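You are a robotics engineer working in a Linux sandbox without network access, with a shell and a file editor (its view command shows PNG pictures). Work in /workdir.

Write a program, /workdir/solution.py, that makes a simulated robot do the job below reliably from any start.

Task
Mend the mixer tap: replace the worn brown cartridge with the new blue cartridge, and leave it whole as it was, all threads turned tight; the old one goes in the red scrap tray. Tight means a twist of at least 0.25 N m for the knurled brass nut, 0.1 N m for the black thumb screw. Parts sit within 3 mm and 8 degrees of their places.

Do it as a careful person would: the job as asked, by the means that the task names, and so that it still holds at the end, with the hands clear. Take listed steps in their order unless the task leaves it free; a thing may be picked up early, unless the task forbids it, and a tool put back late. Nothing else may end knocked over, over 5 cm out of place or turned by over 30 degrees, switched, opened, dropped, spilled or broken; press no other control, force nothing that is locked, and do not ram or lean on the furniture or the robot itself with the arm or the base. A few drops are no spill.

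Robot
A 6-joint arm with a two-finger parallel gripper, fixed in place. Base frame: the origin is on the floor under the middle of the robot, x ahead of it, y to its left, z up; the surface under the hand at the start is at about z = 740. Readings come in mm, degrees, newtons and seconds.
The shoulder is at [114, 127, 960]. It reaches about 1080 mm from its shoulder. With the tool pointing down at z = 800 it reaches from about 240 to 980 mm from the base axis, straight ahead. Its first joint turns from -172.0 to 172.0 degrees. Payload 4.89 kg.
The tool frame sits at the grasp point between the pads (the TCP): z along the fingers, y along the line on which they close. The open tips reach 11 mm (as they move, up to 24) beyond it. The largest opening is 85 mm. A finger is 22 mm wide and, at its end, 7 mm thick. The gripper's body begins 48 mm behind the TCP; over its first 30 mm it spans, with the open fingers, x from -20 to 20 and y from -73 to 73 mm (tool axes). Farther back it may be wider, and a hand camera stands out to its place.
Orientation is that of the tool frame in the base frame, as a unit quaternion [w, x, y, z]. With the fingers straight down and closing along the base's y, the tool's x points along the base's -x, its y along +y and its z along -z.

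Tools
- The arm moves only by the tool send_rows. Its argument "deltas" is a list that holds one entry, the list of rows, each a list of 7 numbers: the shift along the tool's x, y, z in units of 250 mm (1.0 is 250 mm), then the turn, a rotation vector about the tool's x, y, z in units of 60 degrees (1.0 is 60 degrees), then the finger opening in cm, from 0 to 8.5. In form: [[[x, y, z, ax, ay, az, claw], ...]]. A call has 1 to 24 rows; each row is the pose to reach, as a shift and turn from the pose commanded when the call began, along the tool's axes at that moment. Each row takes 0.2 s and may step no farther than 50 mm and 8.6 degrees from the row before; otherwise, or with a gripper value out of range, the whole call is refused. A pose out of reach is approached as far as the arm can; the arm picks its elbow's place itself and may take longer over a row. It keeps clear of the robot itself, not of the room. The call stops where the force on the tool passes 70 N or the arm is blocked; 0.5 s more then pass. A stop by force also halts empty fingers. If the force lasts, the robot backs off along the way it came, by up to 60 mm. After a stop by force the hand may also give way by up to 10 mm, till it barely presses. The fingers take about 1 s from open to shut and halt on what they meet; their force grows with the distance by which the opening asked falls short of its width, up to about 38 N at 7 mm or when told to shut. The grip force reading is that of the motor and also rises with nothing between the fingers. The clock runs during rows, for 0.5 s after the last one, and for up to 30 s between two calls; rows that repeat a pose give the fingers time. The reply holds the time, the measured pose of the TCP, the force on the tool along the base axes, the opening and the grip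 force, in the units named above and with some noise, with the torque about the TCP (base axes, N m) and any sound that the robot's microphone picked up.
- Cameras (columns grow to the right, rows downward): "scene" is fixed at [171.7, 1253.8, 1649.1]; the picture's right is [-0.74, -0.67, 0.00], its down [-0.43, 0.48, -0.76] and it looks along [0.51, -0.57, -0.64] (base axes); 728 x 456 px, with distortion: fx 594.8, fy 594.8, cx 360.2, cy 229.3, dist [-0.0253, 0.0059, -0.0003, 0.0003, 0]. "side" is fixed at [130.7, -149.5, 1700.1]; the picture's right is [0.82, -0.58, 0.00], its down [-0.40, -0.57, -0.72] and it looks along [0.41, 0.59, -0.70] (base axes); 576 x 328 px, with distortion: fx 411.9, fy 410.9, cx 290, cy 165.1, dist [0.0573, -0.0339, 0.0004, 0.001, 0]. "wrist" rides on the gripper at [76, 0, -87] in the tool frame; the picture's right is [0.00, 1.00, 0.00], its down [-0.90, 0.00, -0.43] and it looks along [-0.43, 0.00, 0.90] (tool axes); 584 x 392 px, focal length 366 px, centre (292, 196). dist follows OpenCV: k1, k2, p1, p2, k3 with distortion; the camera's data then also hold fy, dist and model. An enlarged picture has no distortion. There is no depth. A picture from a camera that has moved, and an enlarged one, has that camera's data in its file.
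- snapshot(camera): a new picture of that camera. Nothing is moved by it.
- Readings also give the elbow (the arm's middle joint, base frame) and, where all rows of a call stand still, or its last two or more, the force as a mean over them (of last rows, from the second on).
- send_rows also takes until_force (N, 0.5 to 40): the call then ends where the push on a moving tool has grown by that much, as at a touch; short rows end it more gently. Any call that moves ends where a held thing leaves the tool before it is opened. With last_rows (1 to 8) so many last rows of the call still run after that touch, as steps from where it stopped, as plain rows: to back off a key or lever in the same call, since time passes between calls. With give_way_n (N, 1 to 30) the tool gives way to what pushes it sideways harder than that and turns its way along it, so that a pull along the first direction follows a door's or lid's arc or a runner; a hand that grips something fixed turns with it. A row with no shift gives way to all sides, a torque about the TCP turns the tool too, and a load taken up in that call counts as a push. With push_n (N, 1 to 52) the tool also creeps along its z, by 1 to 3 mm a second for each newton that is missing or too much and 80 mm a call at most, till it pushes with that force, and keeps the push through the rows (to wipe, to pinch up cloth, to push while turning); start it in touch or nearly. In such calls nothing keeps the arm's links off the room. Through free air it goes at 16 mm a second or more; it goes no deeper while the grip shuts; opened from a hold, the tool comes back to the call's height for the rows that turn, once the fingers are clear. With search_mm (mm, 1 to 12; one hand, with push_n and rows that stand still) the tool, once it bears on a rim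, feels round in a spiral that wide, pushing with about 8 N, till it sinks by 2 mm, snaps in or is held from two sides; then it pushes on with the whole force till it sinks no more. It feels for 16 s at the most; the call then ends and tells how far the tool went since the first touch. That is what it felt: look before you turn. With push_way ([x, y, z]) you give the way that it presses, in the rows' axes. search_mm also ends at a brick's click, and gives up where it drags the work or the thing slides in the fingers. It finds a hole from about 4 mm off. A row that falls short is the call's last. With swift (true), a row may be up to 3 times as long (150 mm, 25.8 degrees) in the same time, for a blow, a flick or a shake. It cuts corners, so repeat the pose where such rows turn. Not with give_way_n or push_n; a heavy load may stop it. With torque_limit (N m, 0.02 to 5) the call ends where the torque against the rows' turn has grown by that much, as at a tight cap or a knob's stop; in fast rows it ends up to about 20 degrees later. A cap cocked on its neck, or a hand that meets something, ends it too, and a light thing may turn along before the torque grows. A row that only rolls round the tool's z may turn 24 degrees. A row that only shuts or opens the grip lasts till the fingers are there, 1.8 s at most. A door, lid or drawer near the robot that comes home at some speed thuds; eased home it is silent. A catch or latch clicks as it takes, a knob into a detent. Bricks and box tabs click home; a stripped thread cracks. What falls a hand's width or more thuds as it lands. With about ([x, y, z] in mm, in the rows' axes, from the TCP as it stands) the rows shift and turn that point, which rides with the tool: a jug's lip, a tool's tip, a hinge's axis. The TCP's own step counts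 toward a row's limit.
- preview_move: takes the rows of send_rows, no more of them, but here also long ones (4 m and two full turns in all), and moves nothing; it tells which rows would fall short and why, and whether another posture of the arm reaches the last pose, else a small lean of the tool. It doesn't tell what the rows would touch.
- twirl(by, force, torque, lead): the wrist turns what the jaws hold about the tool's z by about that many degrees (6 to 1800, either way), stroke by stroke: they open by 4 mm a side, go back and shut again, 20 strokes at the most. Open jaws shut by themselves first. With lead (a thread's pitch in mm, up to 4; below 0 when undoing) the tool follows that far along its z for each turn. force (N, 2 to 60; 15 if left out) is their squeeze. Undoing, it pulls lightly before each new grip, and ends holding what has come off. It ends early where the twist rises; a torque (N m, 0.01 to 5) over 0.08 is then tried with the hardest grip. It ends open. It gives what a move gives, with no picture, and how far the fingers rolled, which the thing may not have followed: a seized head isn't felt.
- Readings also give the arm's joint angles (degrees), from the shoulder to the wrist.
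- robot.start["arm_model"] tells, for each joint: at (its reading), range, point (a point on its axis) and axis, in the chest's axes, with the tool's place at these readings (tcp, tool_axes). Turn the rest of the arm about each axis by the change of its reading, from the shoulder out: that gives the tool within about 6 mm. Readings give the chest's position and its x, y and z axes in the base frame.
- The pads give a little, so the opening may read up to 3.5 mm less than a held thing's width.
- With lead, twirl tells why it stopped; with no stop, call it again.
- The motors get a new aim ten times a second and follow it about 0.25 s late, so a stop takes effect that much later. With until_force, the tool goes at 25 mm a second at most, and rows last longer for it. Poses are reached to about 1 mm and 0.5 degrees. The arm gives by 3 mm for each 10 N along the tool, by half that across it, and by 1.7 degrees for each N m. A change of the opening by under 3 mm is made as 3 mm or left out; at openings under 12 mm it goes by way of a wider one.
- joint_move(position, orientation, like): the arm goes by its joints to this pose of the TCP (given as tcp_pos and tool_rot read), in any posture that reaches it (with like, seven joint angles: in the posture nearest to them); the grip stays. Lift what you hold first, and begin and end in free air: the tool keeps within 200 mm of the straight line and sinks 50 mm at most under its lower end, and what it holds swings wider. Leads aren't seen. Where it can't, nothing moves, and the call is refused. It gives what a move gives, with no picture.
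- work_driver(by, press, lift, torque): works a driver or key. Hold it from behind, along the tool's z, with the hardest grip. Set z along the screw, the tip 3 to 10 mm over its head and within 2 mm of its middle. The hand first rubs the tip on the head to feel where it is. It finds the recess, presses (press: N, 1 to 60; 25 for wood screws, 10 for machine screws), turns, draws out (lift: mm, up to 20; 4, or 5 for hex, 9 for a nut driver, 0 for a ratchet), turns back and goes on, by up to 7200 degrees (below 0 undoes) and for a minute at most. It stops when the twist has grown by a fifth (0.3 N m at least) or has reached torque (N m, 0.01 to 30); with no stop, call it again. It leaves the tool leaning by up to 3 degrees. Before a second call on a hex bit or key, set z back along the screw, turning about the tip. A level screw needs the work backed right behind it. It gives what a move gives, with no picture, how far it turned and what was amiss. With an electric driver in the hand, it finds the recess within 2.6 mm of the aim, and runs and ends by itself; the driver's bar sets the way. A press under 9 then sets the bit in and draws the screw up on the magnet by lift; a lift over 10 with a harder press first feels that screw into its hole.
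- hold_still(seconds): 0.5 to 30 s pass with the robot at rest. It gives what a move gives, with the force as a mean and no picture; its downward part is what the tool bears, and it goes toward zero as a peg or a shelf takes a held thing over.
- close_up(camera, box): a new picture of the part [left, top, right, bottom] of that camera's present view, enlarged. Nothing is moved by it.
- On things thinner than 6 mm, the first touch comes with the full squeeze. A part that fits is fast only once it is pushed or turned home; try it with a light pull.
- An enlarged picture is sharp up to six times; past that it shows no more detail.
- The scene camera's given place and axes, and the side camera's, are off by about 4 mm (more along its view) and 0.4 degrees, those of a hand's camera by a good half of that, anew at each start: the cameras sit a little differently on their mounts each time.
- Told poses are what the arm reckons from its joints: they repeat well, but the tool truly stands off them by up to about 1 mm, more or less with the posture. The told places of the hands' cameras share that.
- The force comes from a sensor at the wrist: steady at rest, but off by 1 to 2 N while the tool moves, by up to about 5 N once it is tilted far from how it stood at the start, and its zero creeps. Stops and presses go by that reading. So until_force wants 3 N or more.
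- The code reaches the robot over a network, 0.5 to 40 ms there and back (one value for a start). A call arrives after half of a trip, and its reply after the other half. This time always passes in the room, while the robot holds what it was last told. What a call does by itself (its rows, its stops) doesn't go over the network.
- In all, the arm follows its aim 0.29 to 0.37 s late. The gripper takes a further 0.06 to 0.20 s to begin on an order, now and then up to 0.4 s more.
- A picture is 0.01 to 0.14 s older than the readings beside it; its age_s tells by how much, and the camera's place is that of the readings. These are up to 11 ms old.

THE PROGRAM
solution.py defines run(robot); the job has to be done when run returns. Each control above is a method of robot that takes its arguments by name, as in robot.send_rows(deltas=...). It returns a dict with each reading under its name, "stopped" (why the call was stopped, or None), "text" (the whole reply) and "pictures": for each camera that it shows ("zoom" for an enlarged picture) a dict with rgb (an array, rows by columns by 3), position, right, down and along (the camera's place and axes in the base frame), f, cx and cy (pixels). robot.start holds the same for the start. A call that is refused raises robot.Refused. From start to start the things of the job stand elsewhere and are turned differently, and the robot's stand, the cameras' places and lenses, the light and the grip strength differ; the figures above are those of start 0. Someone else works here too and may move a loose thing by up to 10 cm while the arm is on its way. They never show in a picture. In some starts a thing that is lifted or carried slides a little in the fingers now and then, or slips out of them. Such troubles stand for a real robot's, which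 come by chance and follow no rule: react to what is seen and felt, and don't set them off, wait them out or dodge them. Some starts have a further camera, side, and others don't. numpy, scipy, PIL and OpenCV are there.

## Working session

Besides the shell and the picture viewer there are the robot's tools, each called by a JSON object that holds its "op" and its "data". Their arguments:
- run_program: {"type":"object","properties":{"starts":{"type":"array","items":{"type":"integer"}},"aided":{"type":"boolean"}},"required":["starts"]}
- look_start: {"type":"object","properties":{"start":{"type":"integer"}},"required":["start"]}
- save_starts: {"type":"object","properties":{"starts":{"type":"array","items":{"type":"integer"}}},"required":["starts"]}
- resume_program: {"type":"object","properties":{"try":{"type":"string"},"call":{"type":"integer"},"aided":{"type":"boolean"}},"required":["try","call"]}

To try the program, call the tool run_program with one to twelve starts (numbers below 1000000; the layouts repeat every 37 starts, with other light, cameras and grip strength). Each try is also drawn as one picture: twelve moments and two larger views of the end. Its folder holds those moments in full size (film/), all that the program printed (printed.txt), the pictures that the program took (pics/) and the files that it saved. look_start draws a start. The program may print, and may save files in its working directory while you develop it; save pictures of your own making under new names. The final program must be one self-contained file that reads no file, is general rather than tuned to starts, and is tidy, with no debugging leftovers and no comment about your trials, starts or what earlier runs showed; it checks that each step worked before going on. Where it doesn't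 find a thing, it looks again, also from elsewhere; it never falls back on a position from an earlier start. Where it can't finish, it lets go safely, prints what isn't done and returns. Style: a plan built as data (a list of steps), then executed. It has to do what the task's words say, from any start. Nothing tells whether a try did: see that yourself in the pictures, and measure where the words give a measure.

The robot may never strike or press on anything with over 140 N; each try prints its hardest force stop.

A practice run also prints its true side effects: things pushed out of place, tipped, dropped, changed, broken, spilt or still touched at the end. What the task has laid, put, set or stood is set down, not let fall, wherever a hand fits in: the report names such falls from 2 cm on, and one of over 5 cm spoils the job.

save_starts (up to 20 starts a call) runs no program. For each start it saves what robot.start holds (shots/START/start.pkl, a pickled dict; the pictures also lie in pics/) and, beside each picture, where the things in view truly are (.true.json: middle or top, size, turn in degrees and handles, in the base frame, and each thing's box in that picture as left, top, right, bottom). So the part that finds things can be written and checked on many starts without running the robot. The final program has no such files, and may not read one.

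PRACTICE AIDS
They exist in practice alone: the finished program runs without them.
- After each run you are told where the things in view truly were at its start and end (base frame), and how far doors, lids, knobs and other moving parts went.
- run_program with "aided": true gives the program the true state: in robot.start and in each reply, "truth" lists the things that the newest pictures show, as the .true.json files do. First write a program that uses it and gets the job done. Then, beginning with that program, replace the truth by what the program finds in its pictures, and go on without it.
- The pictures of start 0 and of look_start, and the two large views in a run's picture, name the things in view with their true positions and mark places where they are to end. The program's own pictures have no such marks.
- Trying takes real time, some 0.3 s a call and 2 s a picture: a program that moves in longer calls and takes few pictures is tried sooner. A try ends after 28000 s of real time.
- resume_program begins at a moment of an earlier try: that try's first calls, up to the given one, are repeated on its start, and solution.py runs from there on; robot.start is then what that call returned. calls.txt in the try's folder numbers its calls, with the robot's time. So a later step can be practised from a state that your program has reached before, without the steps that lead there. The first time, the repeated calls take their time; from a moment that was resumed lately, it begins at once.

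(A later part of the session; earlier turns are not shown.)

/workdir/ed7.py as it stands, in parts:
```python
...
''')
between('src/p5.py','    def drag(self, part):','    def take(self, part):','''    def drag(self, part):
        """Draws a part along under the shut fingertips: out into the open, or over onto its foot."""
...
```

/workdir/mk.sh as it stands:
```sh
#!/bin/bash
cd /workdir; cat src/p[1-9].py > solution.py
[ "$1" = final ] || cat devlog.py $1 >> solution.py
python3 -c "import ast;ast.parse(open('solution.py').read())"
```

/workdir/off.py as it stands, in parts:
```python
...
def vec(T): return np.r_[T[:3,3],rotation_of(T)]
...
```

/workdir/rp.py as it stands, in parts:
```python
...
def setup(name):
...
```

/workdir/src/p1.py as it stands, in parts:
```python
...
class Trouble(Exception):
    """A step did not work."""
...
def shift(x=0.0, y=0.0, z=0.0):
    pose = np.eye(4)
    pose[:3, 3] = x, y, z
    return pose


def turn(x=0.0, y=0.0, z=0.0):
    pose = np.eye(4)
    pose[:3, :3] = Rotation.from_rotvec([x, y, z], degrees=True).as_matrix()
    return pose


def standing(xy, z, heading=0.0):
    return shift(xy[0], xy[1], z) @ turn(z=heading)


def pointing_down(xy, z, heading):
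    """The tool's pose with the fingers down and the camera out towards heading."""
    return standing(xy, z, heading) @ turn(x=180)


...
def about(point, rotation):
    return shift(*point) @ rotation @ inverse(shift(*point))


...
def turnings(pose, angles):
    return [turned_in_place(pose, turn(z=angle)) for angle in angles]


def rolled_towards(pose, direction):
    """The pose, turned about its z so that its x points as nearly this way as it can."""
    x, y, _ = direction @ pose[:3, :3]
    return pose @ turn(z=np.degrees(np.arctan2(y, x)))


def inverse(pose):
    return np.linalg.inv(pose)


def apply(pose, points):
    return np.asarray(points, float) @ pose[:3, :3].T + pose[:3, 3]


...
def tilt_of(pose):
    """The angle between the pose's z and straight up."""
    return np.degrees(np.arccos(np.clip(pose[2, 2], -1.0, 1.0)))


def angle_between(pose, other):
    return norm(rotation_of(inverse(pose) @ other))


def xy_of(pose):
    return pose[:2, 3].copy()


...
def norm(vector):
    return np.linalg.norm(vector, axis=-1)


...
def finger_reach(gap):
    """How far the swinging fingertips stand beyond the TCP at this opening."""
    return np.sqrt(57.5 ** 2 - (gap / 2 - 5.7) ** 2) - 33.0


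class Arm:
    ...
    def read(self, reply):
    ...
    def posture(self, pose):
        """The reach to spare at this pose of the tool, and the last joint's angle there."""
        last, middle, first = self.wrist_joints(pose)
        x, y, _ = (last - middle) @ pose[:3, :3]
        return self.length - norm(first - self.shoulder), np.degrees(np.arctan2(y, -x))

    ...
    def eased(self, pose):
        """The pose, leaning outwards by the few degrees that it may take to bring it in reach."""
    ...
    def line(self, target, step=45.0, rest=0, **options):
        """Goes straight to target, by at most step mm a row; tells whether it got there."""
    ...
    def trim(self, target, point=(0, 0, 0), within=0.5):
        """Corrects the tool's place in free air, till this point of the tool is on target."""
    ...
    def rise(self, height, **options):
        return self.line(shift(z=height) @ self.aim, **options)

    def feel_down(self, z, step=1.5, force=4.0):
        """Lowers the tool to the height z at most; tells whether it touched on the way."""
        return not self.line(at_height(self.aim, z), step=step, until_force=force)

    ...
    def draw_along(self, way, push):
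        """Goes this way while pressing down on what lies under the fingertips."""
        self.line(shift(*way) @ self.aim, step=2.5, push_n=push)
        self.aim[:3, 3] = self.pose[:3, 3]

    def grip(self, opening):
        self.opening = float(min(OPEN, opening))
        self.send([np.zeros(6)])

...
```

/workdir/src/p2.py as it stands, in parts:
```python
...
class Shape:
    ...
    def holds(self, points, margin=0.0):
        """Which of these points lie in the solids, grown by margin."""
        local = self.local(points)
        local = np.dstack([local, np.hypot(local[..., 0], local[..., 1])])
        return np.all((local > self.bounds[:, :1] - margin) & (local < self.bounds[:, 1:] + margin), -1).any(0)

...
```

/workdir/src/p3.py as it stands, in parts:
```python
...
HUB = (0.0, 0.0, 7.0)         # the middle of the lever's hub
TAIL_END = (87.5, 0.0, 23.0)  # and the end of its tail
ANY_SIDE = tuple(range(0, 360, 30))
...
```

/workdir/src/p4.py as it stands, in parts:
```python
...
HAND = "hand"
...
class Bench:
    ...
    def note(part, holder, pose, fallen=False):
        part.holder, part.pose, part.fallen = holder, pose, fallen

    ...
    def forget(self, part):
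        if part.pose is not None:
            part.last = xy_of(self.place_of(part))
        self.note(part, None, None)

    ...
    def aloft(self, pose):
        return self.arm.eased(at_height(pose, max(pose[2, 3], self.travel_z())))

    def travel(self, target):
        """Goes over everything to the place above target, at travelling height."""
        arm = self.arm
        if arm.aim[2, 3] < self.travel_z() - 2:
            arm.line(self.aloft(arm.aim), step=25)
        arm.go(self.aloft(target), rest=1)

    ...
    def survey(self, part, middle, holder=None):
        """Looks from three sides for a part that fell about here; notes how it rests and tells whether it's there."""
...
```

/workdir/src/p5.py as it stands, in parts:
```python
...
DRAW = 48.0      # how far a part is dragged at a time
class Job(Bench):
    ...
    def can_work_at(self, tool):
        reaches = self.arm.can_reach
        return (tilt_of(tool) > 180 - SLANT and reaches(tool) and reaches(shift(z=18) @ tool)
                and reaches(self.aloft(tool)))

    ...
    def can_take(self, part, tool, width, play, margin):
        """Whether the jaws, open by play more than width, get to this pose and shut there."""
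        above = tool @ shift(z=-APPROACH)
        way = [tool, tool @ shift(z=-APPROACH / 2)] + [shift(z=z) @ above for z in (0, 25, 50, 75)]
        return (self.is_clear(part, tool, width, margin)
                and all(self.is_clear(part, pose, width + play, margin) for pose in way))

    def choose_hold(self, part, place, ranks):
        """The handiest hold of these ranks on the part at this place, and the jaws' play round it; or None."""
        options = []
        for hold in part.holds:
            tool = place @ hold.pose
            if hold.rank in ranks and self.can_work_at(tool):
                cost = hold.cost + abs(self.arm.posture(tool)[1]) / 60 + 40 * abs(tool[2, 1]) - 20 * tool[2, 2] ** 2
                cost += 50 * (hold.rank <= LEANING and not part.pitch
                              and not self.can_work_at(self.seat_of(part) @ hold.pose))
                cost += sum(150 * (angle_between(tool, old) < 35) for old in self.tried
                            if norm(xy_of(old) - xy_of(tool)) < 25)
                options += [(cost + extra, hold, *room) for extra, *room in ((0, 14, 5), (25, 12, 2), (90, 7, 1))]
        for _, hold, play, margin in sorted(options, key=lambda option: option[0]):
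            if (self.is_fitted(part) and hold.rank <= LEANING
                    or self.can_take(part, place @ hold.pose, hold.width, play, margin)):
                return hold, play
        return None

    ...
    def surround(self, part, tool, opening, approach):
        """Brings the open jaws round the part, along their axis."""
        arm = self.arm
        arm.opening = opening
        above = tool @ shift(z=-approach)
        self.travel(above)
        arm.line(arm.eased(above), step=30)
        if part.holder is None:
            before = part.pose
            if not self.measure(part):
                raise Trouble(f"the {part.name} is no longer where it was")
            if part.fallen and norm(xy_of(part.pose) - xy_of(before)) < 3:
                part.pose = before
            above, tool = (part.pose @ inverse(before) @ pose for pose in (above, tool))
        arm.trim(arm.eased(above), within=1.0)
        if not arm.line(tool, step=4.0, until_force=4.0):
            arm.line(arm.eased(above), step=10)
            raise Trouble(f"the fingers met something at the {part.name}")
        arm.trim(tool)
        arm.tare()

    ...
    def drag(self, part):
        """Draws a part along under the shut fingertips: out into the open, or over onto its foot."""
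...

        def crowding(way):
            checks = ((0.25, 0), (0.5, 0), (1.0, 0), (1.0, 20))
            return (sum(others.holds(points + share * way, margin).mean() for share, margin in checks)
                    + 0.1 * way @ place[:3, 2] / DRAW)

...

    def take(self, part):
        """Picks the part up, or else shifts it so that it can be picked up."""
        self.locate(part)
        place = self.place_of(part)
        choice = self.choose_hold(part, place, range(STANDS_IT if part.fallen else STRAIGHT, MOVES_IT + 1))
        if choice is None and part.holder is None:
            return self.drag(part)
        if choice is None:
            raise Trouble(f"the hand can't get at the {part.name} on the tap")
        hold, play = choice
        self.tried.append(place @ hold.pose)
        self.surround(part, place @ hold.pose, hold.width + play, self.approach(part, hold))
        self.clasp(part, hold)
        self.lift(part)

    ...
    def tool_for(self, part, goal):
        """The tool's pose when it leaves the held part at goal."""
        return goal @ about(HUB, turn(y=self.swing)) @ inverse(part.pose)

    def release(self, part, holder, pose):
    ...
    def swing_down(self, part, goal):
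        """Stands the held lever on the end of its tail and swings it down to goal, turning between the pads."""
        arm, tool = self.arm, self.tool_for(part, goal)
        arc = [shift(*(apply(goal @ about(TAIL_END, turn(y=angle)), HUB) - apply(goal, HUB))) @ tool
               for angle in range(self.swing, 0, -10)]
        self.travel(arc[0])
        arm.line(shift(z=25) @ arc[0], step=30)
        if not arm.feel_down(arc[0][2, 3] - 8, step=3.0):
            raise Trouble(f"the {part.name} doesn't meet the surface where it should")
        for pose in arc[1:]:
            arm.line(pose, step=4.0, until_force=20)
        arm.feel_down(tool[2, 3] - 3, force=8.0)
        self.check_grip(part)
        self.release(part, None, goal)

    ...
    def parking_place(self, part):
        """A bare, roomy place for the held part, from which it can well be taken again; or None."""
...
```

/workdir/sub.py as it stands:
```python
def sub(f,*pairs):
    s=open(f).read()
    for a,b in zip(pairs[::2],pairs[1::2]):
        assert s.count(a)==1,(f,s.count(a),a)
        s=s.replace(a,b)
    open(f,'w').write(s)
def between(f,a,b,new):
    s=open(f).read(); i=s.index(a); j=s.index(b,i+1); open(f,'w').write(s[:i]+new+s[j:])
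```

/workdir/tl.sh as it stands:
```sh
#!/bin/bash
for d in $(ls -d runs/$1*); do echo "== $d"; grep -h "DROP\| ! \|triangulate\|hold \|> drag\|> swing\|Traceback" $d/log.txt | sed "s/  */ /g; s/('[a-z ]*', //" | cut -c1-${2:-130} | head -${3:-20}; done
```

```bash
cd /workdir && ./lg.sh 028_start54 "#91 " 4 raw; cat > ed8.py <<'EOF'
from sub import *
sub('src/p5.py','''        return goal @ about(HUB, turn(y=self.swing)) @ inverse(part.pose)
''','''        if self.swing:
            goal = shift(z=5) @ goal @ about(HUB, turn(y=self.swing))
        return goal @ inverse(part.pose)
''',
'''        arc = [shift(*(apply(goal @ about(TAIL_END, turn(y=angle)), HUB) - apply(goal, HUB))) @ tool
               for angle in range(self.swing, 0, -10)]
''','''        arc = [shift(*(apply(goal @ about(TAIL_END, turn(y=angle)), HUB) - apply(tool @ part.pose, HUB))) @ tool
               for angle in np.linspace(self.swing, 3, 8)]
''',
'''        arm.feel_down(tool[2, 3] - 3, force=8.0)
''','',
'''                cost += sum(150 * (angle_between(tool, old) < 35) for old in self.tried
                            if norm(xy_of(old) - xy_of(tool)) < 25)
                options += [(cost + extra, hold, *room) for extra, *room in ((0, 14, 5), (25, 12, 2), (90, 7, 1))]
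''','''                failures = sum(angle_between(tool, old) < 35 and norm(xy_of(old) - xy_of(tool)) < 25
                               for old in self.tried)
                if failures < 2 or not part.fallen:
                    options += [(cost + 150 * failures + extra, hold, *room)
                                for extra, *room in ((0, 14, 5), (25, 12, 2), (90, 7, 1))]
''',
'''        if not arm.line(tool, step=4.0, until_force=4.0):
            arm.line(arm.eased(above), step=10)
            raise Trouble(f"the fingers met something at the {part.name}")
        arm.trim(tool)
''','''        if arm.line(tool, step=4.0, until_force=4.0):
            arm.trim(tool)
        elif part.fallen and norm(arm.pose[:3, 3] - tool[:3, 3]) < 3:
            arm.rise(1.0)
        else:
            arm.line(arm.eased(above), step=10)
            raise Trouble(f"the fingers met something at the {part.name}")
''')
between('src/p5.py','        def crowding(way):','    def take(self, part):','''        def drawback(way):
            checks = ((0.25, 0), (0.5, 0), (1.0, 0), (1.0, 20))
            crowding = sum(others.holds(points + share * way, margin).mean() for share, margin in checks)
            return crowding + way @ (place[:3, 2] + middle / 2000) / DRAW / 10

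        for way in sorted((apply(turn(z=heading), [DRAW, 0, 0]) for heading in range(0, 360, 15)), key=drawback):
            for tool in turnings(rolled_towards(pointing_down(top, top[2], 0), way), ANY_SIDE[::3]):
                tool = arm.eased(tool) @ shift(z=-finger_reach(0))
                if all(self.can_work_at(pose) and self.can_take(part, pose, 0, 0, 2)
                       for pose in (tool, shift(*way) @ tool)):
                    self.travel(tool)
                    arm.grip(0)
                    arm.line(shift(z=18) @ tool, step=30)
                    arm.feel_down(tool[2, 3] - 5)
                    arm.draw_along(way, 6)
                    arm.line(self.aloft(arm.aim), step=15, rest=1)
                    self.forget(part)
                    return self.survey(part, middle + way / 2)
        raise Trouble(f"the hand can't get at the {part.name}")

''')
EOF
python3 ed8.py; ./mk.sh inject.py; python3 undef.py; cat > e3.py <<'EOF'
exec(open('rp.py').read())
j,L,P=setup('028_start57'); p=j.parts['lever']; j.note(j.parts['screw'],None,None); j.note(p,None,standing((935.5,428.2),749.25,149)@turn(y=1),True)
for h in p.holds:
    t=p.pose@h.pose
    if h.rank>=2 and tilt_of(t)>128 and abs(j.arm.posture(t)[1])<170: print(h.rank,h.width,round(180-tilt_of(t)),np.round(j.arm.posture(t)),j.can_work_at(t),j.can_take(p,t,h.width,7,1))
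class Stop(Exception): pass
def tr(t): print('drag from',vec(t),180-tilt_of(t)); raise Stop
j.travel=tr
try: j.drag(p)
except Exception as e: print(repr(e))
j,L,P=setup('028_start64'); p=j.parts['lever']; j.note(j.parts['screw'],None,None)
h=[h for h in p.holds if h.swing]
for k in h:
    j.note(p,HAND,inverse(k.pose),True); j.swing=70; j.span=32; t0=time.time(); g,pt=j.parking_place(p); print(g if g is None else (vec(g),180-tilt_of(j.tool_for(p,g))),time.time()-t0)
EOF
python3 e3.py
```

```text
 139.9 #91 .1 [0.6, 0.9, 0.3, -0.0, -0.0, 0.0, 39.0] p[745.3, 474.9, 821.6] j19.9 F[-0.2, -0.2, 0.1] T0.0 g39.8
 143.2 #92 .12 [-0.1, -0.1, 45.1,0,0,0, 39.0] {'until_force': 4.0} p[744.3, 473.9, 779.2] j19.9 F[0.0, -0.1, 0.9] T0.0 g39.8 stopped in row 12: the F
 144.9 #93 .5 [0.4, -0.0, -42.3, -0.0, 0.0, 0.0, 39.0] p[744.5, 474.6, 820.9] j19.9 F[-0.2, 0.0, -0.3] T-0.01 g39.8
 144.9 #93 ! surround the fingers met something at the lever [('tap lever', [707.0, 468.0, 758.0], 97.0, 174, 93)]
undefined set()
attrs set()
unused {'__add__', 'run'} set()
long []
2 32 44 [-177.   33.] False False
2 32 44 [-179.   33.] False False
2 32 44 [-177. -147.] False False
2 32 44 [-179. -147.] False False
2 32 29 [-132.   40.] False False
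2 32 29 [-133.   40.] False True
2 32 29 [-132. -140.] False False
2 32 29 [-133. -140.] False True
2 32 14 [-88.  46.] False False
2 32 14 [-89.  46.] False True
2 32 14 [ -88. -134.] False False
2 32 14 [ -89. -134.] False True
2 32 1 [-48.  49.] False True
2 32 1 [-48.  49.] False True
2 32 1 [ -48. -131.] False True
2 32 1 [ -48. -131.] False True
2 32 16 [-13.  51.] False False
2 32 16 [-13.  51.] False False
2 32 16 [ -13. -129.] False False
2 32 16 [ -13. -129.] False False
2 32 31 [13. 51.] True False
2 32 31 [14. 52.] True False
2 32 31 [  13. -129.] True False
2 32 31 [  14. -128.] True False
2 19.6 40 [-139.   36.] False False
2 19.6 40 [-141.   36.] False True
2 19.6 40 [-139. -144.] False False
2 19.6 40 [-141. -144.] False True
2 19.6 25 [-96.  43.] False False
2 19.6 25 [-97.  43.] False True
2 19.6 25 [ -96. -137.] False False
2 19.6 25 [ -97. -137.] False True
2 19.6 10 [-55.  49.] False False
2 19.6 10 [-55.  48.] False True
2 19.6 10 [ -55. -131.] False False
2 19.6 10 [ -55. -132.] False True
2 19.6 5 [-17.  52.] False False
2 19.6 5 [-18.  52.] False False
2 19.6 5 [ -17. -128.] False False
2 19.6 5 [ -18. -128.] False False
2 19.6 20 [13. 54.] True False
2 19.6 20 [14. 54.] True False
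2 19.6 20 [  13. -126.] True False
2 19.6 20 [  14. -126.] True False
Trouble("the hand can't get at the lever")
(array([709.59, 312.68, 753.4 , -12.56,  12.56,  89.36]), np.float64(48.99999999999997)) 0.4429006576538086
(array([709.59, 312.68, 753.4 ,   4.19,  15.63, -29.8 ]), np.float64(48.99999999999997)) 0.4715077877044678
```

```bash
cd /workdir && rm -rf src_v7 && cp -r src src_v7 && ./mk.sh && tail -3 solution.py
```

```text
    try: _run(_Robot(robot))
    except Exception:
        log(traceback.format_exc()); print(traceback.format_exc()[-500:])
```

{"op": "run_program", "data": {"starts": [100,101,102,103,104,105,106,107,108,109,110,111]}}

```text
start 100: the program ran to its end; ended at 544 s after 414 calls; force stops 0; side effects: none; picture: runs/029_start100/film.png
truly, at the start (base frame, mm): mixer tap middle [756.0, 424.0, 794.0], turned -77.0 degrees; blue cartridge middle [825.0, 305.0, 778.0], turned 170.0 degrees; tap lever middle [750.0, 422.0, 879.0], turned -77.0 degrees; chrome cover middle [786.0, 430.0, 845.0], turned -77.0 degrees; black thumb screw middle [786.0, 430.0, 884.0], turned -77.0 degrees; scrap top [733.0, 165.0, 753.0], turned -14.0 degrees
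truly, at the end (base frame, mm): mixer tap middle [756.0, 424.0, 794.0], turned -78.0 degrees; blue cartridge middle [784.0, 430.0, 850.0], turned -77.0 degrees; tap lever middle [750.0, 422.0, 879.0], turned -77.0 degrees; chrome cover middle [785.0, 431.0, 845.0], turned -77.0 degrees; black thumb screw middle [785.0, 431.0, 884.0], turned 132.0 degrees; worn brown cartridge middle [732.0, 167.0, 782.0], turned 180.0 degrees; scrap top [732.0, 165.0, 753.0], turned -14.0 degrees; green work board middle [772.0, 390.0, 754.0], turned -91.0 degrees; red scrap tray middle [732.0, 165.0, 760.0], turned -14.0 degrees
The tap is mended.

start 101: the program ran to its end; ended at 687 s after 501 calls; force stops 0; side effects: none; picture: runs/029_start101/film.png
truly, at the start (base frame, mm): mixer tap middle [722.0, 519.0, 794.0], turned -78.0 degrees; blue cartridge middle [776.0, 394.0, 778.0], turned 30.0 degrees; tap lever middle [716.0, 518.0, 879.0], turned -78.0 degrees; chrome cover middle [752.0, 525.0, 845.0], turned -78.0 degrees; black thumb screw middle [752.0, 525.0, 884.0], turned -78.0 degrees; scrap top [720.0, 203.0, 753.0], turned -92.0 degrees
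truly, at the end (base frame, mm): mixer tap middle [723.0, 519.0, 794.0], turned -78.0 degrees; blue cartridge middle [752.0, 525.0, 850.0], turned -77.0 degrees; tap lever middle [717.0, 517.0, 879.0], turned -77.0 degrees; chrome cover middle [752.0, 525.0, 845.0], turned -78.0 degrees; black thumb screw middle [752.0, 525.0, 884.0], turned 131.0 degrees; worn brown cartridge middle [720.0, 204.0, 782.0], turned 180.0 degrees; scrap top [720.0, 203.0, 753.0], turned -92.0 degrees; green work board middle [775.0, 447.0, 754.0], turned -92.0 degrees; red scrap tray middle [720.0, 203.0, 760.0], turned -92.0 degrees
Could not put in the new cartridge: the arm was stopped in row 6: the held thing left the tool; the commanded pose is now the measured one.
The tap is mended.

start 102: the program ran to its end; ended at 537 s after 413 calls; force stops 0; side effects: none; picture: runs/029_start102/film.png
truly, at the start (base frame, mm): mixer tap middle [684.0, 288.0, 794.0], turned -85.0 degrees; blue cartridge middle [749.0, 416.0, 778.0], turned 69.0 degrees; tap lever middle [678.0, 288.0, 879.0], turned -85.0 degrees; chrome cover middle [714.0, 291.0, 845.0], turned -85.0 degrees; black thumb screw middle [714.0, 291.0, 884.0], turned -85.0 degrees; scrap top [690.0, 78.0, 753.0], turned -87.0 degrees
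truly, at the end (base frame, mm): mixer tap middle [684.0, 288.0, 794.0], turned -85.0 degrees; blue cartridge middle [713.0, 290.0, 850.0], turned -85.0 degrees; tap lever middle [677.0, 287.0, 879.0], turned -86.0 degrees; chrome cover middle [714.0, 290.0, 845.0], turned -85.0 degrees; black thumb screw middle [714.0, 290.0, 884.0], turned 122.0 degrees; worn brown cartridge middle [690.0, 80.0, 782.0], turned 180.0 degrees; scrap top [690.0, 78.0, 753.0], turned -87.0 degrees; green work board middle [721.0, 325.0, 754.0], turned -87.0 degrees; red scrap tray middle [690.0, 78.0, 760.0], turned -87.0 degrees
The tap is mended.

start 103: the program ran to its end; ended at 532 s after 401 calls; force stops 0; side effects: none; picture: runs/029_start103/film.png
truly, at the start (base frame, mm): mixer tap middle [804.0, 381.0, 794.0], turned -119.0 degrees; blue cartridge middle [790.0, 185.0, 778.0], turned -88.0 degrees; tap lever middle [799.0, 384.0, 879.0], turned -119.0 degrees; chrome cover middle [831.0, 366.0, 845.0], turned -119.0 degrees; black thumb screw middle [831.0, 366.0, 884.0], turned -119.0 degrees; scrap top [799.0, 107.0, 753.0], turned -88.0 degrees
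truly, at the end (base frame, mm): mixer tap middle [805.0, 381.0, 794.0], turned -119.0 degrees; blue cartridge middle [831.0, 367.0, 850.0], turned -118.0 degrees; tap lever middle [800.0, 383.0, 879.0], turned -118.0 degrees; chrome cover middle [832.0, 366.0, 845.0], turned -117.0 degrees; black thumb screw middle [832.0, 366.0, 884.0], turned 90.0 degrees; worn brown cartridge middle [800.0, 109.0, 782.0], turned 180.0 degrees; scrap top [799.0, 107.0, 753.0], turned -88.0 degrees; green work board middle [836.0, 354.0, 754.0], turned -88.0 degrees; red scrap tray middle [799.0, 107.0, 760.0], turned -88.0 degrees
The tap is mended.

start 104: the program ran to its end; ended at 553 s after 418 calls; force stops 0; side effects: none; picture: runs/029_start104/film.png
truly, at the start (base frame, mm): mixer tap middle [714.0, 381.0, 794.0], turned -87.0 degrees; blue cartridge middle [854.0, 370.0, 778.0], turned 115.0 degrees; tap lever middle [708.0, 381.0, 879.0], turned -87.0 degrees; chrome cover middle [744.0, 383.0, 845.0], turned -87.0 degrees; black thumb screw middle [744.0, 383.0, 884.0], turned -87.0 degrees; scrap top [751.0, 84.0, 753.0], turned -87.0 degrees; red scrap tray middle [751.0, 84.0, 760.0], turned -87.0 degrees; green work board middle [784.0, 331.0, 754.0], turned -87.0 degrees
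truly, at the end (base frame, mm): mixer tap middle [713.0, 381.0, 794.0], turned -87.0 degrees; blue cartridge middle [742.0, 383.0, 850.0], turned -86.0 degrees; tap lever middle [707.0, 380.0, 879.0], turned -86.0 degrees; chrome cover middle [743.0, 383.0, 845.0], turned -87.0 degrees; black thumb screw middle [743.0, 383.0, 884.0], turned 118.0 degrees; worn brown cartridge middle [753.0, 86.0, 782.0], turned -180.0 degrees; scrap top [750.0, 84.0, 753.0], turned -87.0 degrees; green work board middle [784.0, 331.0, 754.0], turned -87.0 degrees; red scrap tray middle [750.0, 84.0, 760.0], turned -87.0 degrees
The tap is mended.

start 105: the program ran to its end; ended at 620 s after 458 calls; force stops 0; side effects: none; picture: runs/029_start105/film.png
truly, at the start (base frame, mm): mixer tap middle [823.0, 395.0, 794.0], turned -63.0 degrees; blue cartridge middle [862.0, 179.0, 778.0], turned -77.0 degrees; tap lever middle [818.0, 392.0, 879.0], turned -63.0 degrees; chrome cover middle [850.0, 409.0, 845.0], turned -63.0 degrees; black thumb screw middle [850.0, 409.0, 884.0], turned -63.0 degrees; scrap top [819.0, 98.0, 753.0], turned -89.0 degrees; red scrap tray middle [819.0, 98.0, 760.0], turned -89.0 degrees
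truly, at the end (base frame, mm): mixer tap middle [824.0, 395.0, 794.0], turned -63.0 degrees; blue cartridge middle [849.0, 408.0, 850.0], turned -63.0 degrees; tap lever middle [818.0, 392.0, 879.0], turned -64.0 degrees; chrome cover middle [851.0, 409.0, 845.0], turned -63.0 degrees; black thumb screw middle [851.0, 409.0, 884.0], turned 145.0 degrees; worn brown cartridge middle [818.0, 97.0, 782.0], turned 0.0 degrees; scrap top [819.0, 98.0, 753.0], turned -89.0 degrees; green work board middle [860.0, 344.0, 754.0], turned -89.0 degrees; red scrap tray middle [819.0, 98.0, 760.0], turned -89.0 degrees
Could not take off the nut: the arm was stopped in row 4: the held thing left the tool; the commanded pose is now the measured one.
Could not put on the lever: the lever has shifted in the hand.
The tap is mended.

start 106: the program ran to its end; ended at 609 s after 425 calls; force stops 0; side effects: none; picture: runs/029_start106/film.png
truly, at the start (base frame, mm): mixer tap middle [826.0, 392.0, 794.0], turned -85.0 degrees; blue cartridge middle [965.0, 332.0, 778.0], turned 135.0 degrees; tap lever middle [820.0, 391.0, 879.0], turned -85.0 degrees; chrome cover middle [856.0, 394.0, 845.0], turned -85.0 degrees; black thumb screw middle [856.0, 394.0, 884.0], turned -85.0 degrees; scrap top [829.0, 100.0, 753.0], turned -89.0 degrees; red scrap tray middle [829.0, 100.0, 760.0], turned -89.0 degrees
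truly, at the end (base frame, mm): mixer tap middle [827.0, 391.0, 794.0], turned -86.0 degrees; blue cartridge middle [856.0, 393.0, 850.0], turned -86.0 degrees; tap lever middle [821.0, 390.0, 879.0], turned -86.0 degrees; chrome cover middle [857.0, 394.0, 845.0], turned -85.0 degrees; black thumb screw middle [857.0, 394.0, 884.0], turned 105.0 degrees; worn brown cartridge middle [831.0, 102.0, 782.0], turned 180.0 degrees; scrap top [830.0, 100.0, 753.0], turned -89.0 degrees; green work board middle [871.0, 346.0, 754.0], turned -89.0 degrees; red scrap tray middle [830.0, 100.0, 760.0], turned -89.0 degrees
The tap is mended.

start 107: the program ran to its end; ended at 572 s after 410 calls; force stops 0; side effects: none; picture: runs/029_start107/film.png
truly, at the start (base frame, mm): mixer tap middle [791.0, 369.0, 794.0], turned -91.0 degrees; blue cartridge middle [758.0, 255.0, 778.0], turned -89.0 degrees; tap lever middle [784.0, 369.0, 879.0], turned -91.0 degrees; chrome cover middle [821.0, 368.0, 845.0], turned -91.0 degrees; black thumb screw middle [821.0, 368.0, 884.0], turned -91.0 degrees; scrap top [761.0, 156.0, 753.0], turned 58.0 degrees
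truly, at the end (base frame, mm): mixer tap middle [791.0, 368.0, 794.0], turned -91.0 degrees; blue cartridge middle [820.0, 368.0, 850.0], turned -92.0 degrees; tap lever middle [785.0, 369.0, 879.0], turned -92.0 degrees; chrome cover middle [822.0, 368.0, 845.0], turned -90.0 degrees; black thumb screw middle [822.0, 368.0, 884.0], turned 111.0 degrees; worn brown cartridge middle [761.0, 156.0, 782.0], turned 179.0 degrees; scrap top [761.0, 155.0, 753.0], turned 58.0 degrees; green work board middle [803.0, 390.0, 754.0], turned -89.0 degrees; red scrap tray middle [761.0, 155.0, 760.0], turned 58.0 degrees
The tap is mended.

start 108: the program ran to its end; ended at 570 s after 415 calls; force stops 0; side effects: none; picture: runs/029_start108/film.png
truly, at the start (base frame, mm): mixer tap middle [710.0, 407.0, 794.0], turned -70.0 degrees; blue cartridge middle [743.0, 175.0, 778.0], turned -24.0 degrees; tap lever middle [704.0, 405.0, 879.0], turned -70.0 degrees; chrome cover middle [739.0, 418.0, 845.0], turned -70.0 degrees; black thumb screw middle [739.0, 418.0, 884.0], turned -70.0 degrees; scrap top [701.0, 86.0, 753.0], turned -90.0 degrees; red scrap tray middle [701.0, 86.0, 760.0], turned -90.0 degrees; green work board middle [747.0, 331.0, 754.0], turned -90.0 degrees
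truly, at the end (base frame, mm): mixer tap middle [710.0, 408.0, 794.0], turned -70.0 degrees; blue cartridge middle [737.0, 419.0, 850.0], turned -69.0 degrees; tap lever middle [704.0, 406.0, 879.0], turned -69.0 degrees; chrome cover middle [738.0, 419.0, 845.0], turned -69.0 degrees; black thumb screw middle [738.0, 419.0, 884.0], turned 133.0 degrees; worn brown cartridge middle [700.0, 88.0, 782.0], turned -180.0 degrees; scrap top [700.0, 87.0, 753.0], turned -90.0 degrees; green work board middle [747.0, 332.0, 754.0], turned -90.0 degrees; red scrap tray middle [700.0, 87.0, 760.0], turned -90.0 degrees
The tap is mended.

start 109: the program ran to its end; ended at 575 s after 425 calls; force stops 0; side effects: none; picture: runs/029_start109/film.png
truly, at the start (base frame, mm): mixer tap middle [751.0, 439.0, 794.0], turned -63.0 degrees; blue cartridge middle [752.0, 313.0, 778.0], turned -157.0 degrees; tap lever middle [745.0, 436.0, 879.0], turned -63.0 degrees; chrome cover middle [778.0, 453.0, 845.0], turned -63.0 degrees; black thumb screw middle [778.0, 453.0, 884.0], turned -63.0 degrees; scrap top [747.0, 168.0, 753.0], turned -77.0 degrees; red scrap tray middle [747.0, 168.0, 760.0], turned -77.0 degrees
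truly, at the end (base frame, mm): mixer tap middle [750.0, 439.0, 794.0], turned -63.0 degrees; blue cartridge middle [776.0, 452.0, 850.0], turned -62.0 degrees; tap lever middle [745.0, 435.0, 879.0], turned -62.0 degrees; chrome cover middle [777.0, 453.0, 845.0], turned -62.0 degrees; black thumb screw middle [777.0, 453.0, 884.0], turned 143.0 degrees; worn brown cartridge middle [748.0, 167.0, 782.0], turned -1.0 degrees; scrap top [747.0, 168.0, 753.0], turned -77.0 degrees; green work board middle [734.0, 417.0, 754.0], turned -77.0 degrees; red scrap tray middle [747.0, 168.0, 760.0], turned -77.0 degrees
Could not screw the nut on tight: the nut is no longer where it was.
The tap is mended.

start 110: the program ran to its end; ended at 556 s after 423 calls; force stops 0; side effects: none; picture: runs/029_start110/film.png
truly, at the start (base frame, mm): mixer tap middle [686.0, 502.0, 794.0], turned -97.0 degrees; blue cartridge middle [795.0, 370.0, 778.0], turned 0.0 degrees; tap lever middle [680.0, 502.0, 879.0], turned -97.0 degrees; chrome cover middle [716.0, 498.0, 845.0], turned -97.0 degrees; black thumb screw middle [716.0, 498.0, 884.0], turned -97.0 degrees; scrap top [667.0, 322.0, 753.0], turned 28.0 degrees; red scrap tray middle [667.0, 322.0, 760.0], turned 28.0 degrees; green work board middle [750.0, 425.0, 754.0], turned -90.0 degrees
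truly, at the end (base frame, mm): mixer tap middle [687.0, 501.0, 794.0], turned -97.0 degrees; blue cartridge middle [715.0, 498.0, 850.0], turned -98.0 degrees; tap lever middle [680.0, 503.0, 879.0], turned -98.0 degrees; chrome cover middle [717.0, 498.0, 845.0], turned -94.0 degrees; black thumb screw middle [717.0, 498.0, 884.0], turned 117.0 degrees; worn brown cartridge middle [665.0, 322.0, 782.0], turned -149.0 degrees; scrap top [667.0, 322.0, 753.0], turned 28.0 degrees; red scrap tray middle [667.0, 322.0, 760.0], turned 28.0 degrees; green work board middle [750.0, 425.0, 754.0], turned -90.0 degrees
Could not press on the cover: the cover is no longer where it was.
The tap is mended.

start 111: the program ran to its end; ended at 586 s after 420 calls; force stops 0; side effects: none; picture: runs/029_start111/film.png
truly, at the start (base frame, mm): mixer tap middle [616.0, 542.0, 794.0], turned -61.0 degrees; blue cartridge middle [647.0, 378.0, 778.0], turned -24.0 degrees; tap lever middle [610.0, 539.0, 879.0], turned -61.0 degrees; chrome cover middle [642.0, 557.0, 845.0], turned -61.0 degrees; black thumb screw middle [642.0, 557.0, 884.0], turned -61.0 degrees; scrap top [641.0, 226.0, 753.0], turned 17.0 degrees; red scrap tray middle [641.0, 226.0, 760.0], turned 17.0 degrees
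truly, at the end (base frame, mm): mixer tap middle [615.0, 543.0, 794.0], turned -61.0 degrees; blue cartridge middle [640.0, 557.0, 850.0], turned -61.0 degrees; tap lever middle [609.0, 540.0, 879.0], turned -61.0 degrees; chrome cover middle [642.0, 557.0, 845.0], turned -17.0 degrees; black thumb screw middle [642.0, 557.0, 884.0], turned 150.0 degrees; worn brown cartridge middle [641.0, 228.0, 782.0], turned -178.0 degrees; scrap top [641.0, 226.0, 753.0], turned 17.0 degrees; green work board middle [662.0, 458.0, 754.0], turned -85.0 degrees; red scrap tray middle [641.0, 226.0, 760.0], turned 17.0 degrees
Could not take off the cover: the arm was stopped in row 6: the held thing left the tool; the commanded pose is now the measured one.
The tap is mended.
```

```bash
cd /workdir; ./tl.sh 029 | grep -v "hold .* ([01],"
```

```text
== runs/029_start100
== runs/029_start101
 250.9 #181 ! lift the arm was stopped in row 6: the held thing left the tool; the commanded pose is now the measured one []
 265.1 #194 triangulate 3 [738.36 365.94 761.5 ] [760.7 384.29 761.93] h-166 tilt91
 280.0 #198 hold new cartridge (3, 25.0, 14, 1, 210)
 316.9 #222 hold new cartridge (2, 25.0, 14, 45, 144)
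== runs/029_start102
== runs/029_start103
== runs/029_start104
== runs/029_start105
 200.4 #135 ! set_down the arm was stopped in row 4: the held thing left the tool; the commanded pose is now the measured one []
 219.5 #149 triangulate 3 [795.13 264.88 762.5 ] [795.37 265.49 748.64] h-70 tilt0
 483.3 #353 ! offer the lever has shifted in the hand []
== runs/029_start106
== runs/029_start107
== runs/029_start108
== runs/029_start109
 288.0 #210 ! surround the nut is no longer where it was []
== runs/029_start110
 377.5 #279 ! surround the cover is no longer where it was []
== runs/029_start111
 133.4 #92 ! set_down the arm was stopped in row 6: the held thing left the tool; the commanded pose is now the measured one []
 154.8 #107 triangulate 3 [742.38 347.87 767. ] [741.97 348.79 749.1 ] h140 tilt1
```

```bash
cd /workdir && grep -B14 -A12 " ! " runs/029_start109/log.txt | grep -v "  \.\|> measure\|> inspect" | sed 's/  */ /g' | cut -c1-150 | grep -v "settle [twsn][aoce]" ; echo; grep -B14 -A16 " ! " runs/029_start110/log.txt | grep -v "  \.\|> measure\|> inspect" | sed 's/  */ /g' | cut -c1-150| grep "cover"; echo; grep "< inspect.*lever" runs/029_start105/log.txt | sed 's/  */ /g' | cut -c1-170
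```

```text
 284.7 #206 settle nut [842.06 270.62 749. ] h30 share 0.86
 284.7 #207 settle nut [842.1 270.61 749. ] h30 share 0.85
 284.7 #207 < measure True s0.85 nut at [842.1 270.61 749. ] h30.0 lean0.0
 284.7 #207 hold nut (0, 41.5, 14, 0, 0)
 284.7 #207 > surround nut
 288.0 #210 settle nut [848.18 271.49 749. ] h30 share 0.00
 288.0 #210 < measure False s0.26 nut at [842.1 270.61 749. ] h30.0 lean0.0
 288.0 #210 ! surround the nut is no longer where it was []
 288.0 #210 > recover
 295.7 #213 > offer nut
 295.7 #213 > take nut
 295.7 #213 > locate nut
 297.0 #215 settle nut [834.32 267.6 749. ] h30 share 0.00
 297.0 #215 settle nut [803.79 307.78 749. ] h30 share 0.84
 297.0 #215 settle nut [813.21 302.56 749. ] h30 share 0.27

 374.6 #275 settle cover [790.26 266.59 749. ] h180 share 0.82
 374.6 #276 settle cover [790.23 266.63 749. ] h180 share 0.85
 374.6 #276 < measure True s0.85 cover at [790.23 266.63 749. ] h180.0 lean0.0
 374.6 #276 hold cover (0, 48, 14, 0, 0)
 374.6 #276 > surround cover
 377.5 #279 settle cover [784.92 268.1 749. ] h180 share 0.00
 377.5 #279 < measure False s0.11 cover at [790.23 266.63 749. ] h180.0 lean0.0
 377.5 #279 ! surround the cover is no longer where it was []
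 377.5 #279 > recover
 384.0 #281 > offer cover
 384.0 #281 > take cover
 384.0 #281 > locate cover
 385.2 #283 settle cover [785.73 266.63 749. ] h180 share 0.00
 385.2 #283 settle cover [840.79 339.93 749. ] h180 share 0.88
 385.2 #283 settle cover [840.78 339.92 749. ] h180 share 0.88
 385.2 #283 settle cover [840.79 339.92 749. ] h180 share 0.88
 385.2 #283 settle cover [840.79 339.92 749. ] h180 share 0.88
 385.2 #283 spot cover [840.79 339.93 749. ] share 0.88

 98.6 #69 < inspect True s0.92 lever at [850.63 407.74 904.38] h-153.3 lean3.6 rel[ 0.33 0.42 -25.42 0.81 3.38 0.17]
 104.2 #74 < inspect True s0.93 lever at [917.88 298.24 778.66] h-179.7 lean17.1 rel[ -0.35 0.26 -25.33 0.51 4.45 0.45]
 479.7 #348 < inspect True s0.90 lever at [917.52 297.93 904.46] h180.0 lean16.6 rel[ -0.5 0.01 -26.48 0.12 0.74 0.05]
 483.3 #353 < inspect True s0.88 lever at [851.08 408.81 903.62] h-154.3 lean5.0 rel[ -0.67 0.2 -26.17 0.11 6.11 -0.99]
 490.2 #359 < inspect True s0.86 lever at [919.09 298.41 778.49] h179.6 lean23.4 rel[ -2.22 0.3 -26.57 0.18 13.68 -1.54]
 511.9 #376 < inspect True s0.93 lever at [916.58 298.56 904.91] h177.5 lean16.4 rel[ 0.46 0.04 -26.11 -0.55 0.1 0.1 ]
 515.4 #381 < inspect True s0.90 lever at [851.15 408.7 903.5 ] h-153.2 lean0.5 rel[ 0.33 0.29 -26.11 -0.62 0.55 0.31]
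```

View /workdir/runs/029_start105/film.png

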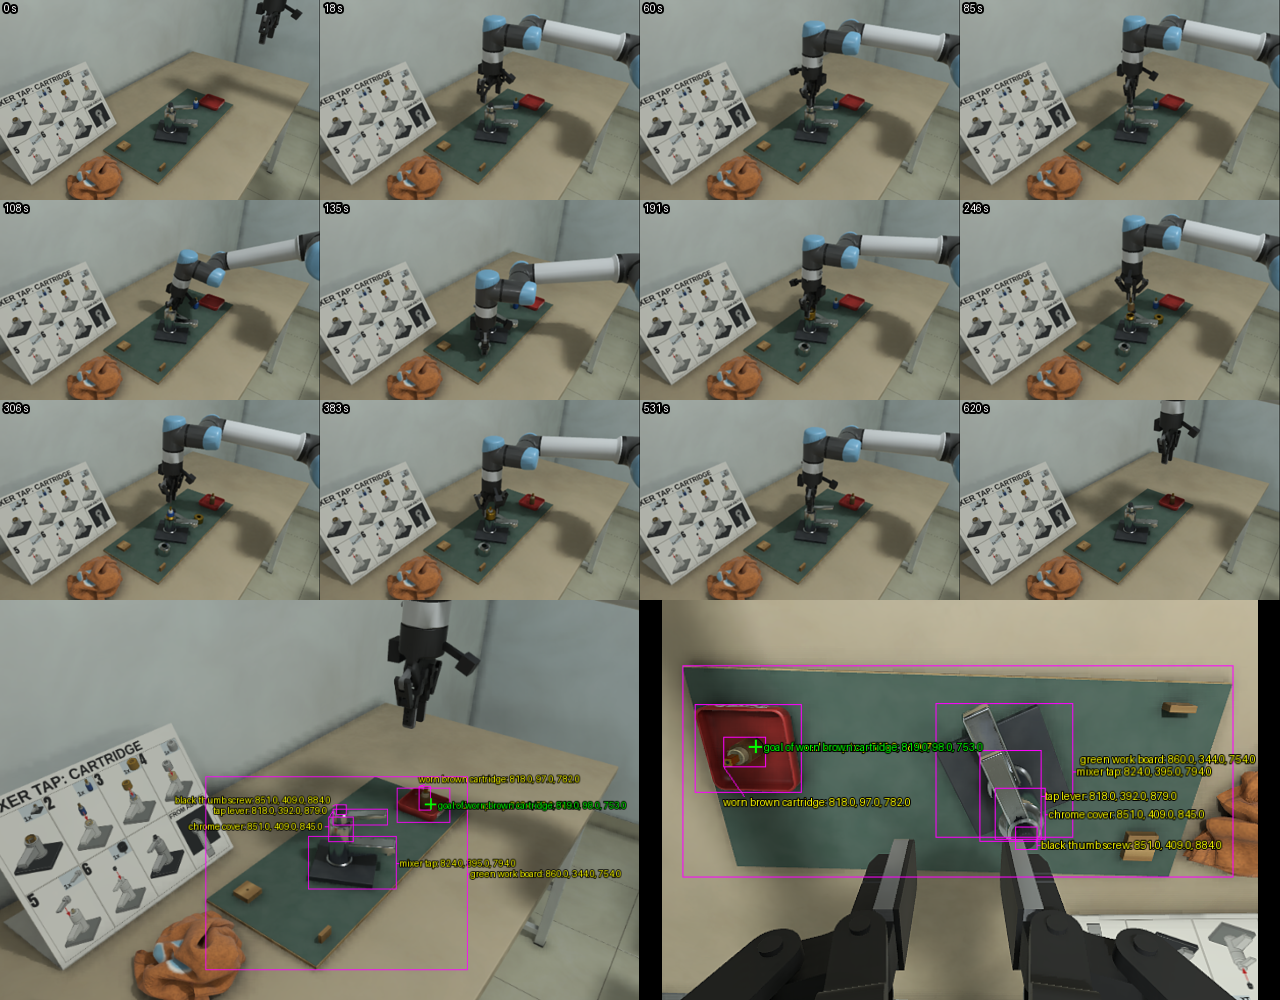

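```bash
cd /workdir && ls && cat mk.sh && wc -l src/*.py && diff -r src src_v7 && echo same; cat inject.py
```

```text
cal.pkl
cal0.pkl
cmp.py
dev.py
devlog.py
e.py
e2.py
e3.py
e4.py
e5.py
e6.py
ed1.py
ed2.py
ed3.py
ed4.py
ed5.py
ed6.py
ed7.py
ed8.py
inject.py
lg.sh
lib0.py
m.py
mk.sh
mont.py
off.py
pics
rp.py
runs
shots
sol_019.py
solution.py
src
src_v1
src_v2
src_v3
src_v4
src_v5
src_v6
src_v7
start0
sub.py
t1.py
t10.py
t11.py
t2.py
t3.py
t4.py
t5.py
t6.py
t7.py
t8.py
t9.py
tab.py
tl.sh
tr.sh
undef.py
v
#!/bin/bash
cd /workdir; cat src/p[1-9].py > solution.py
[ "$1" = final ] || cat devlog.py $1 >> solution.py
python3 -c "import ast;ast.parse(open('solution.py').read())"
  282 src/p1.py
  296 src/p2.py
  169 src/p3.py
  418 src/p4.py
  586 src/p5.py
 1751 total
same


# ======== development: forced drops and torque probes
_INJ=dict(p=0.3,most=1,torque=False,salt=2,only=['lever'],plan=(0,1,2,9,10,12))
if _INJ['plan']: PLAN[:]=[PLAN[i] for i in _INJ['plan']]
_J={}
_init=Job.__init__
def _init2(self,robot):
    _init(self,robot); _J['job']=self; _J['n']=0; _J['done']=set()
    _J['rng']=np.random.default_rng(int(abs(sum(robot.start['tcp_pos']))*10)+_INJ['salt'])
Job.__init__=_init2
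_send=Arm.send
def _send2(self,steps,**options):
    job=_J.get('job'); held=job and job.held()
    moving=norm(np.array(steps[-1])[:3])>15 or norm(np.array(steps[-1])[3:])>30
    if held and moving and self.aim[2,3]>790 and not options and self.opening==0 and _J['n']<_INJ['most'] and held.name not in _J['done'] and (not _INJ['only'] or held.name in _INJ['only']) and _J['rng'].random()<_INJ['p']:
        _J['n']+=1; _J['done'].add(held.name); k=int(_J['rng'].integers(0,max(1,len(steps)-2)))
        steps=list(steps[:k+4])[:22]; steps+=[steps[-1]]*2
        rows=[[*map(float,np.divide(s,[250]*3+[60]*3)),0.0 if i<k else min(8.5,(self.gap+12)/10)] for i,s in enumerate(steps)]
        log('DROP',held.name,k,len(steps)); self.read(self.robot.send_rows(deltas=[rows])); self.aim=self.pose.copy(); self.grip(0)
        raise Trouble(f'forced drop of the {held.name}')
    return _send(self,steps,**options)
Arm.send=_send2
def _probe(job,part,tag):
    arm=job.arm; arm.grip(job.span+10); arm.rest(); zero=arm.twist; job.clasp(part,part.holds[0]); T=[]
    if arm.wrist<-140: return
    for _ in range(14):
        _stroke(job,part,-1.5); T.append(round(zero-arm.twist,2))
    log('BREAK',tag,part.name,max(T),T)
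_stroke=Job.stroke; _drive=Job.drive
def _stroke2(self,part,angle,**o):
    if _INJ['torque'] and angle<0 and ('u',part.name) not in _J['done']:
        _J['done'].add(('u',part.name)); w=self.arm.wrist; _probe(self,part,'start'); angle+=w-self.arm.wrist
    return _stroke(self,part,angle,**o)
def _drive2(self,part):
    r=_drive(self,part)
    if r and _INJ['torque'] and ('t',part.name) not in _J['done']:
        _J['done'].add(('t',part.name)); _probe(self,part,'end'); return False
    return r
Job.stroke=_stroke2; Job.drive=_drive2
```

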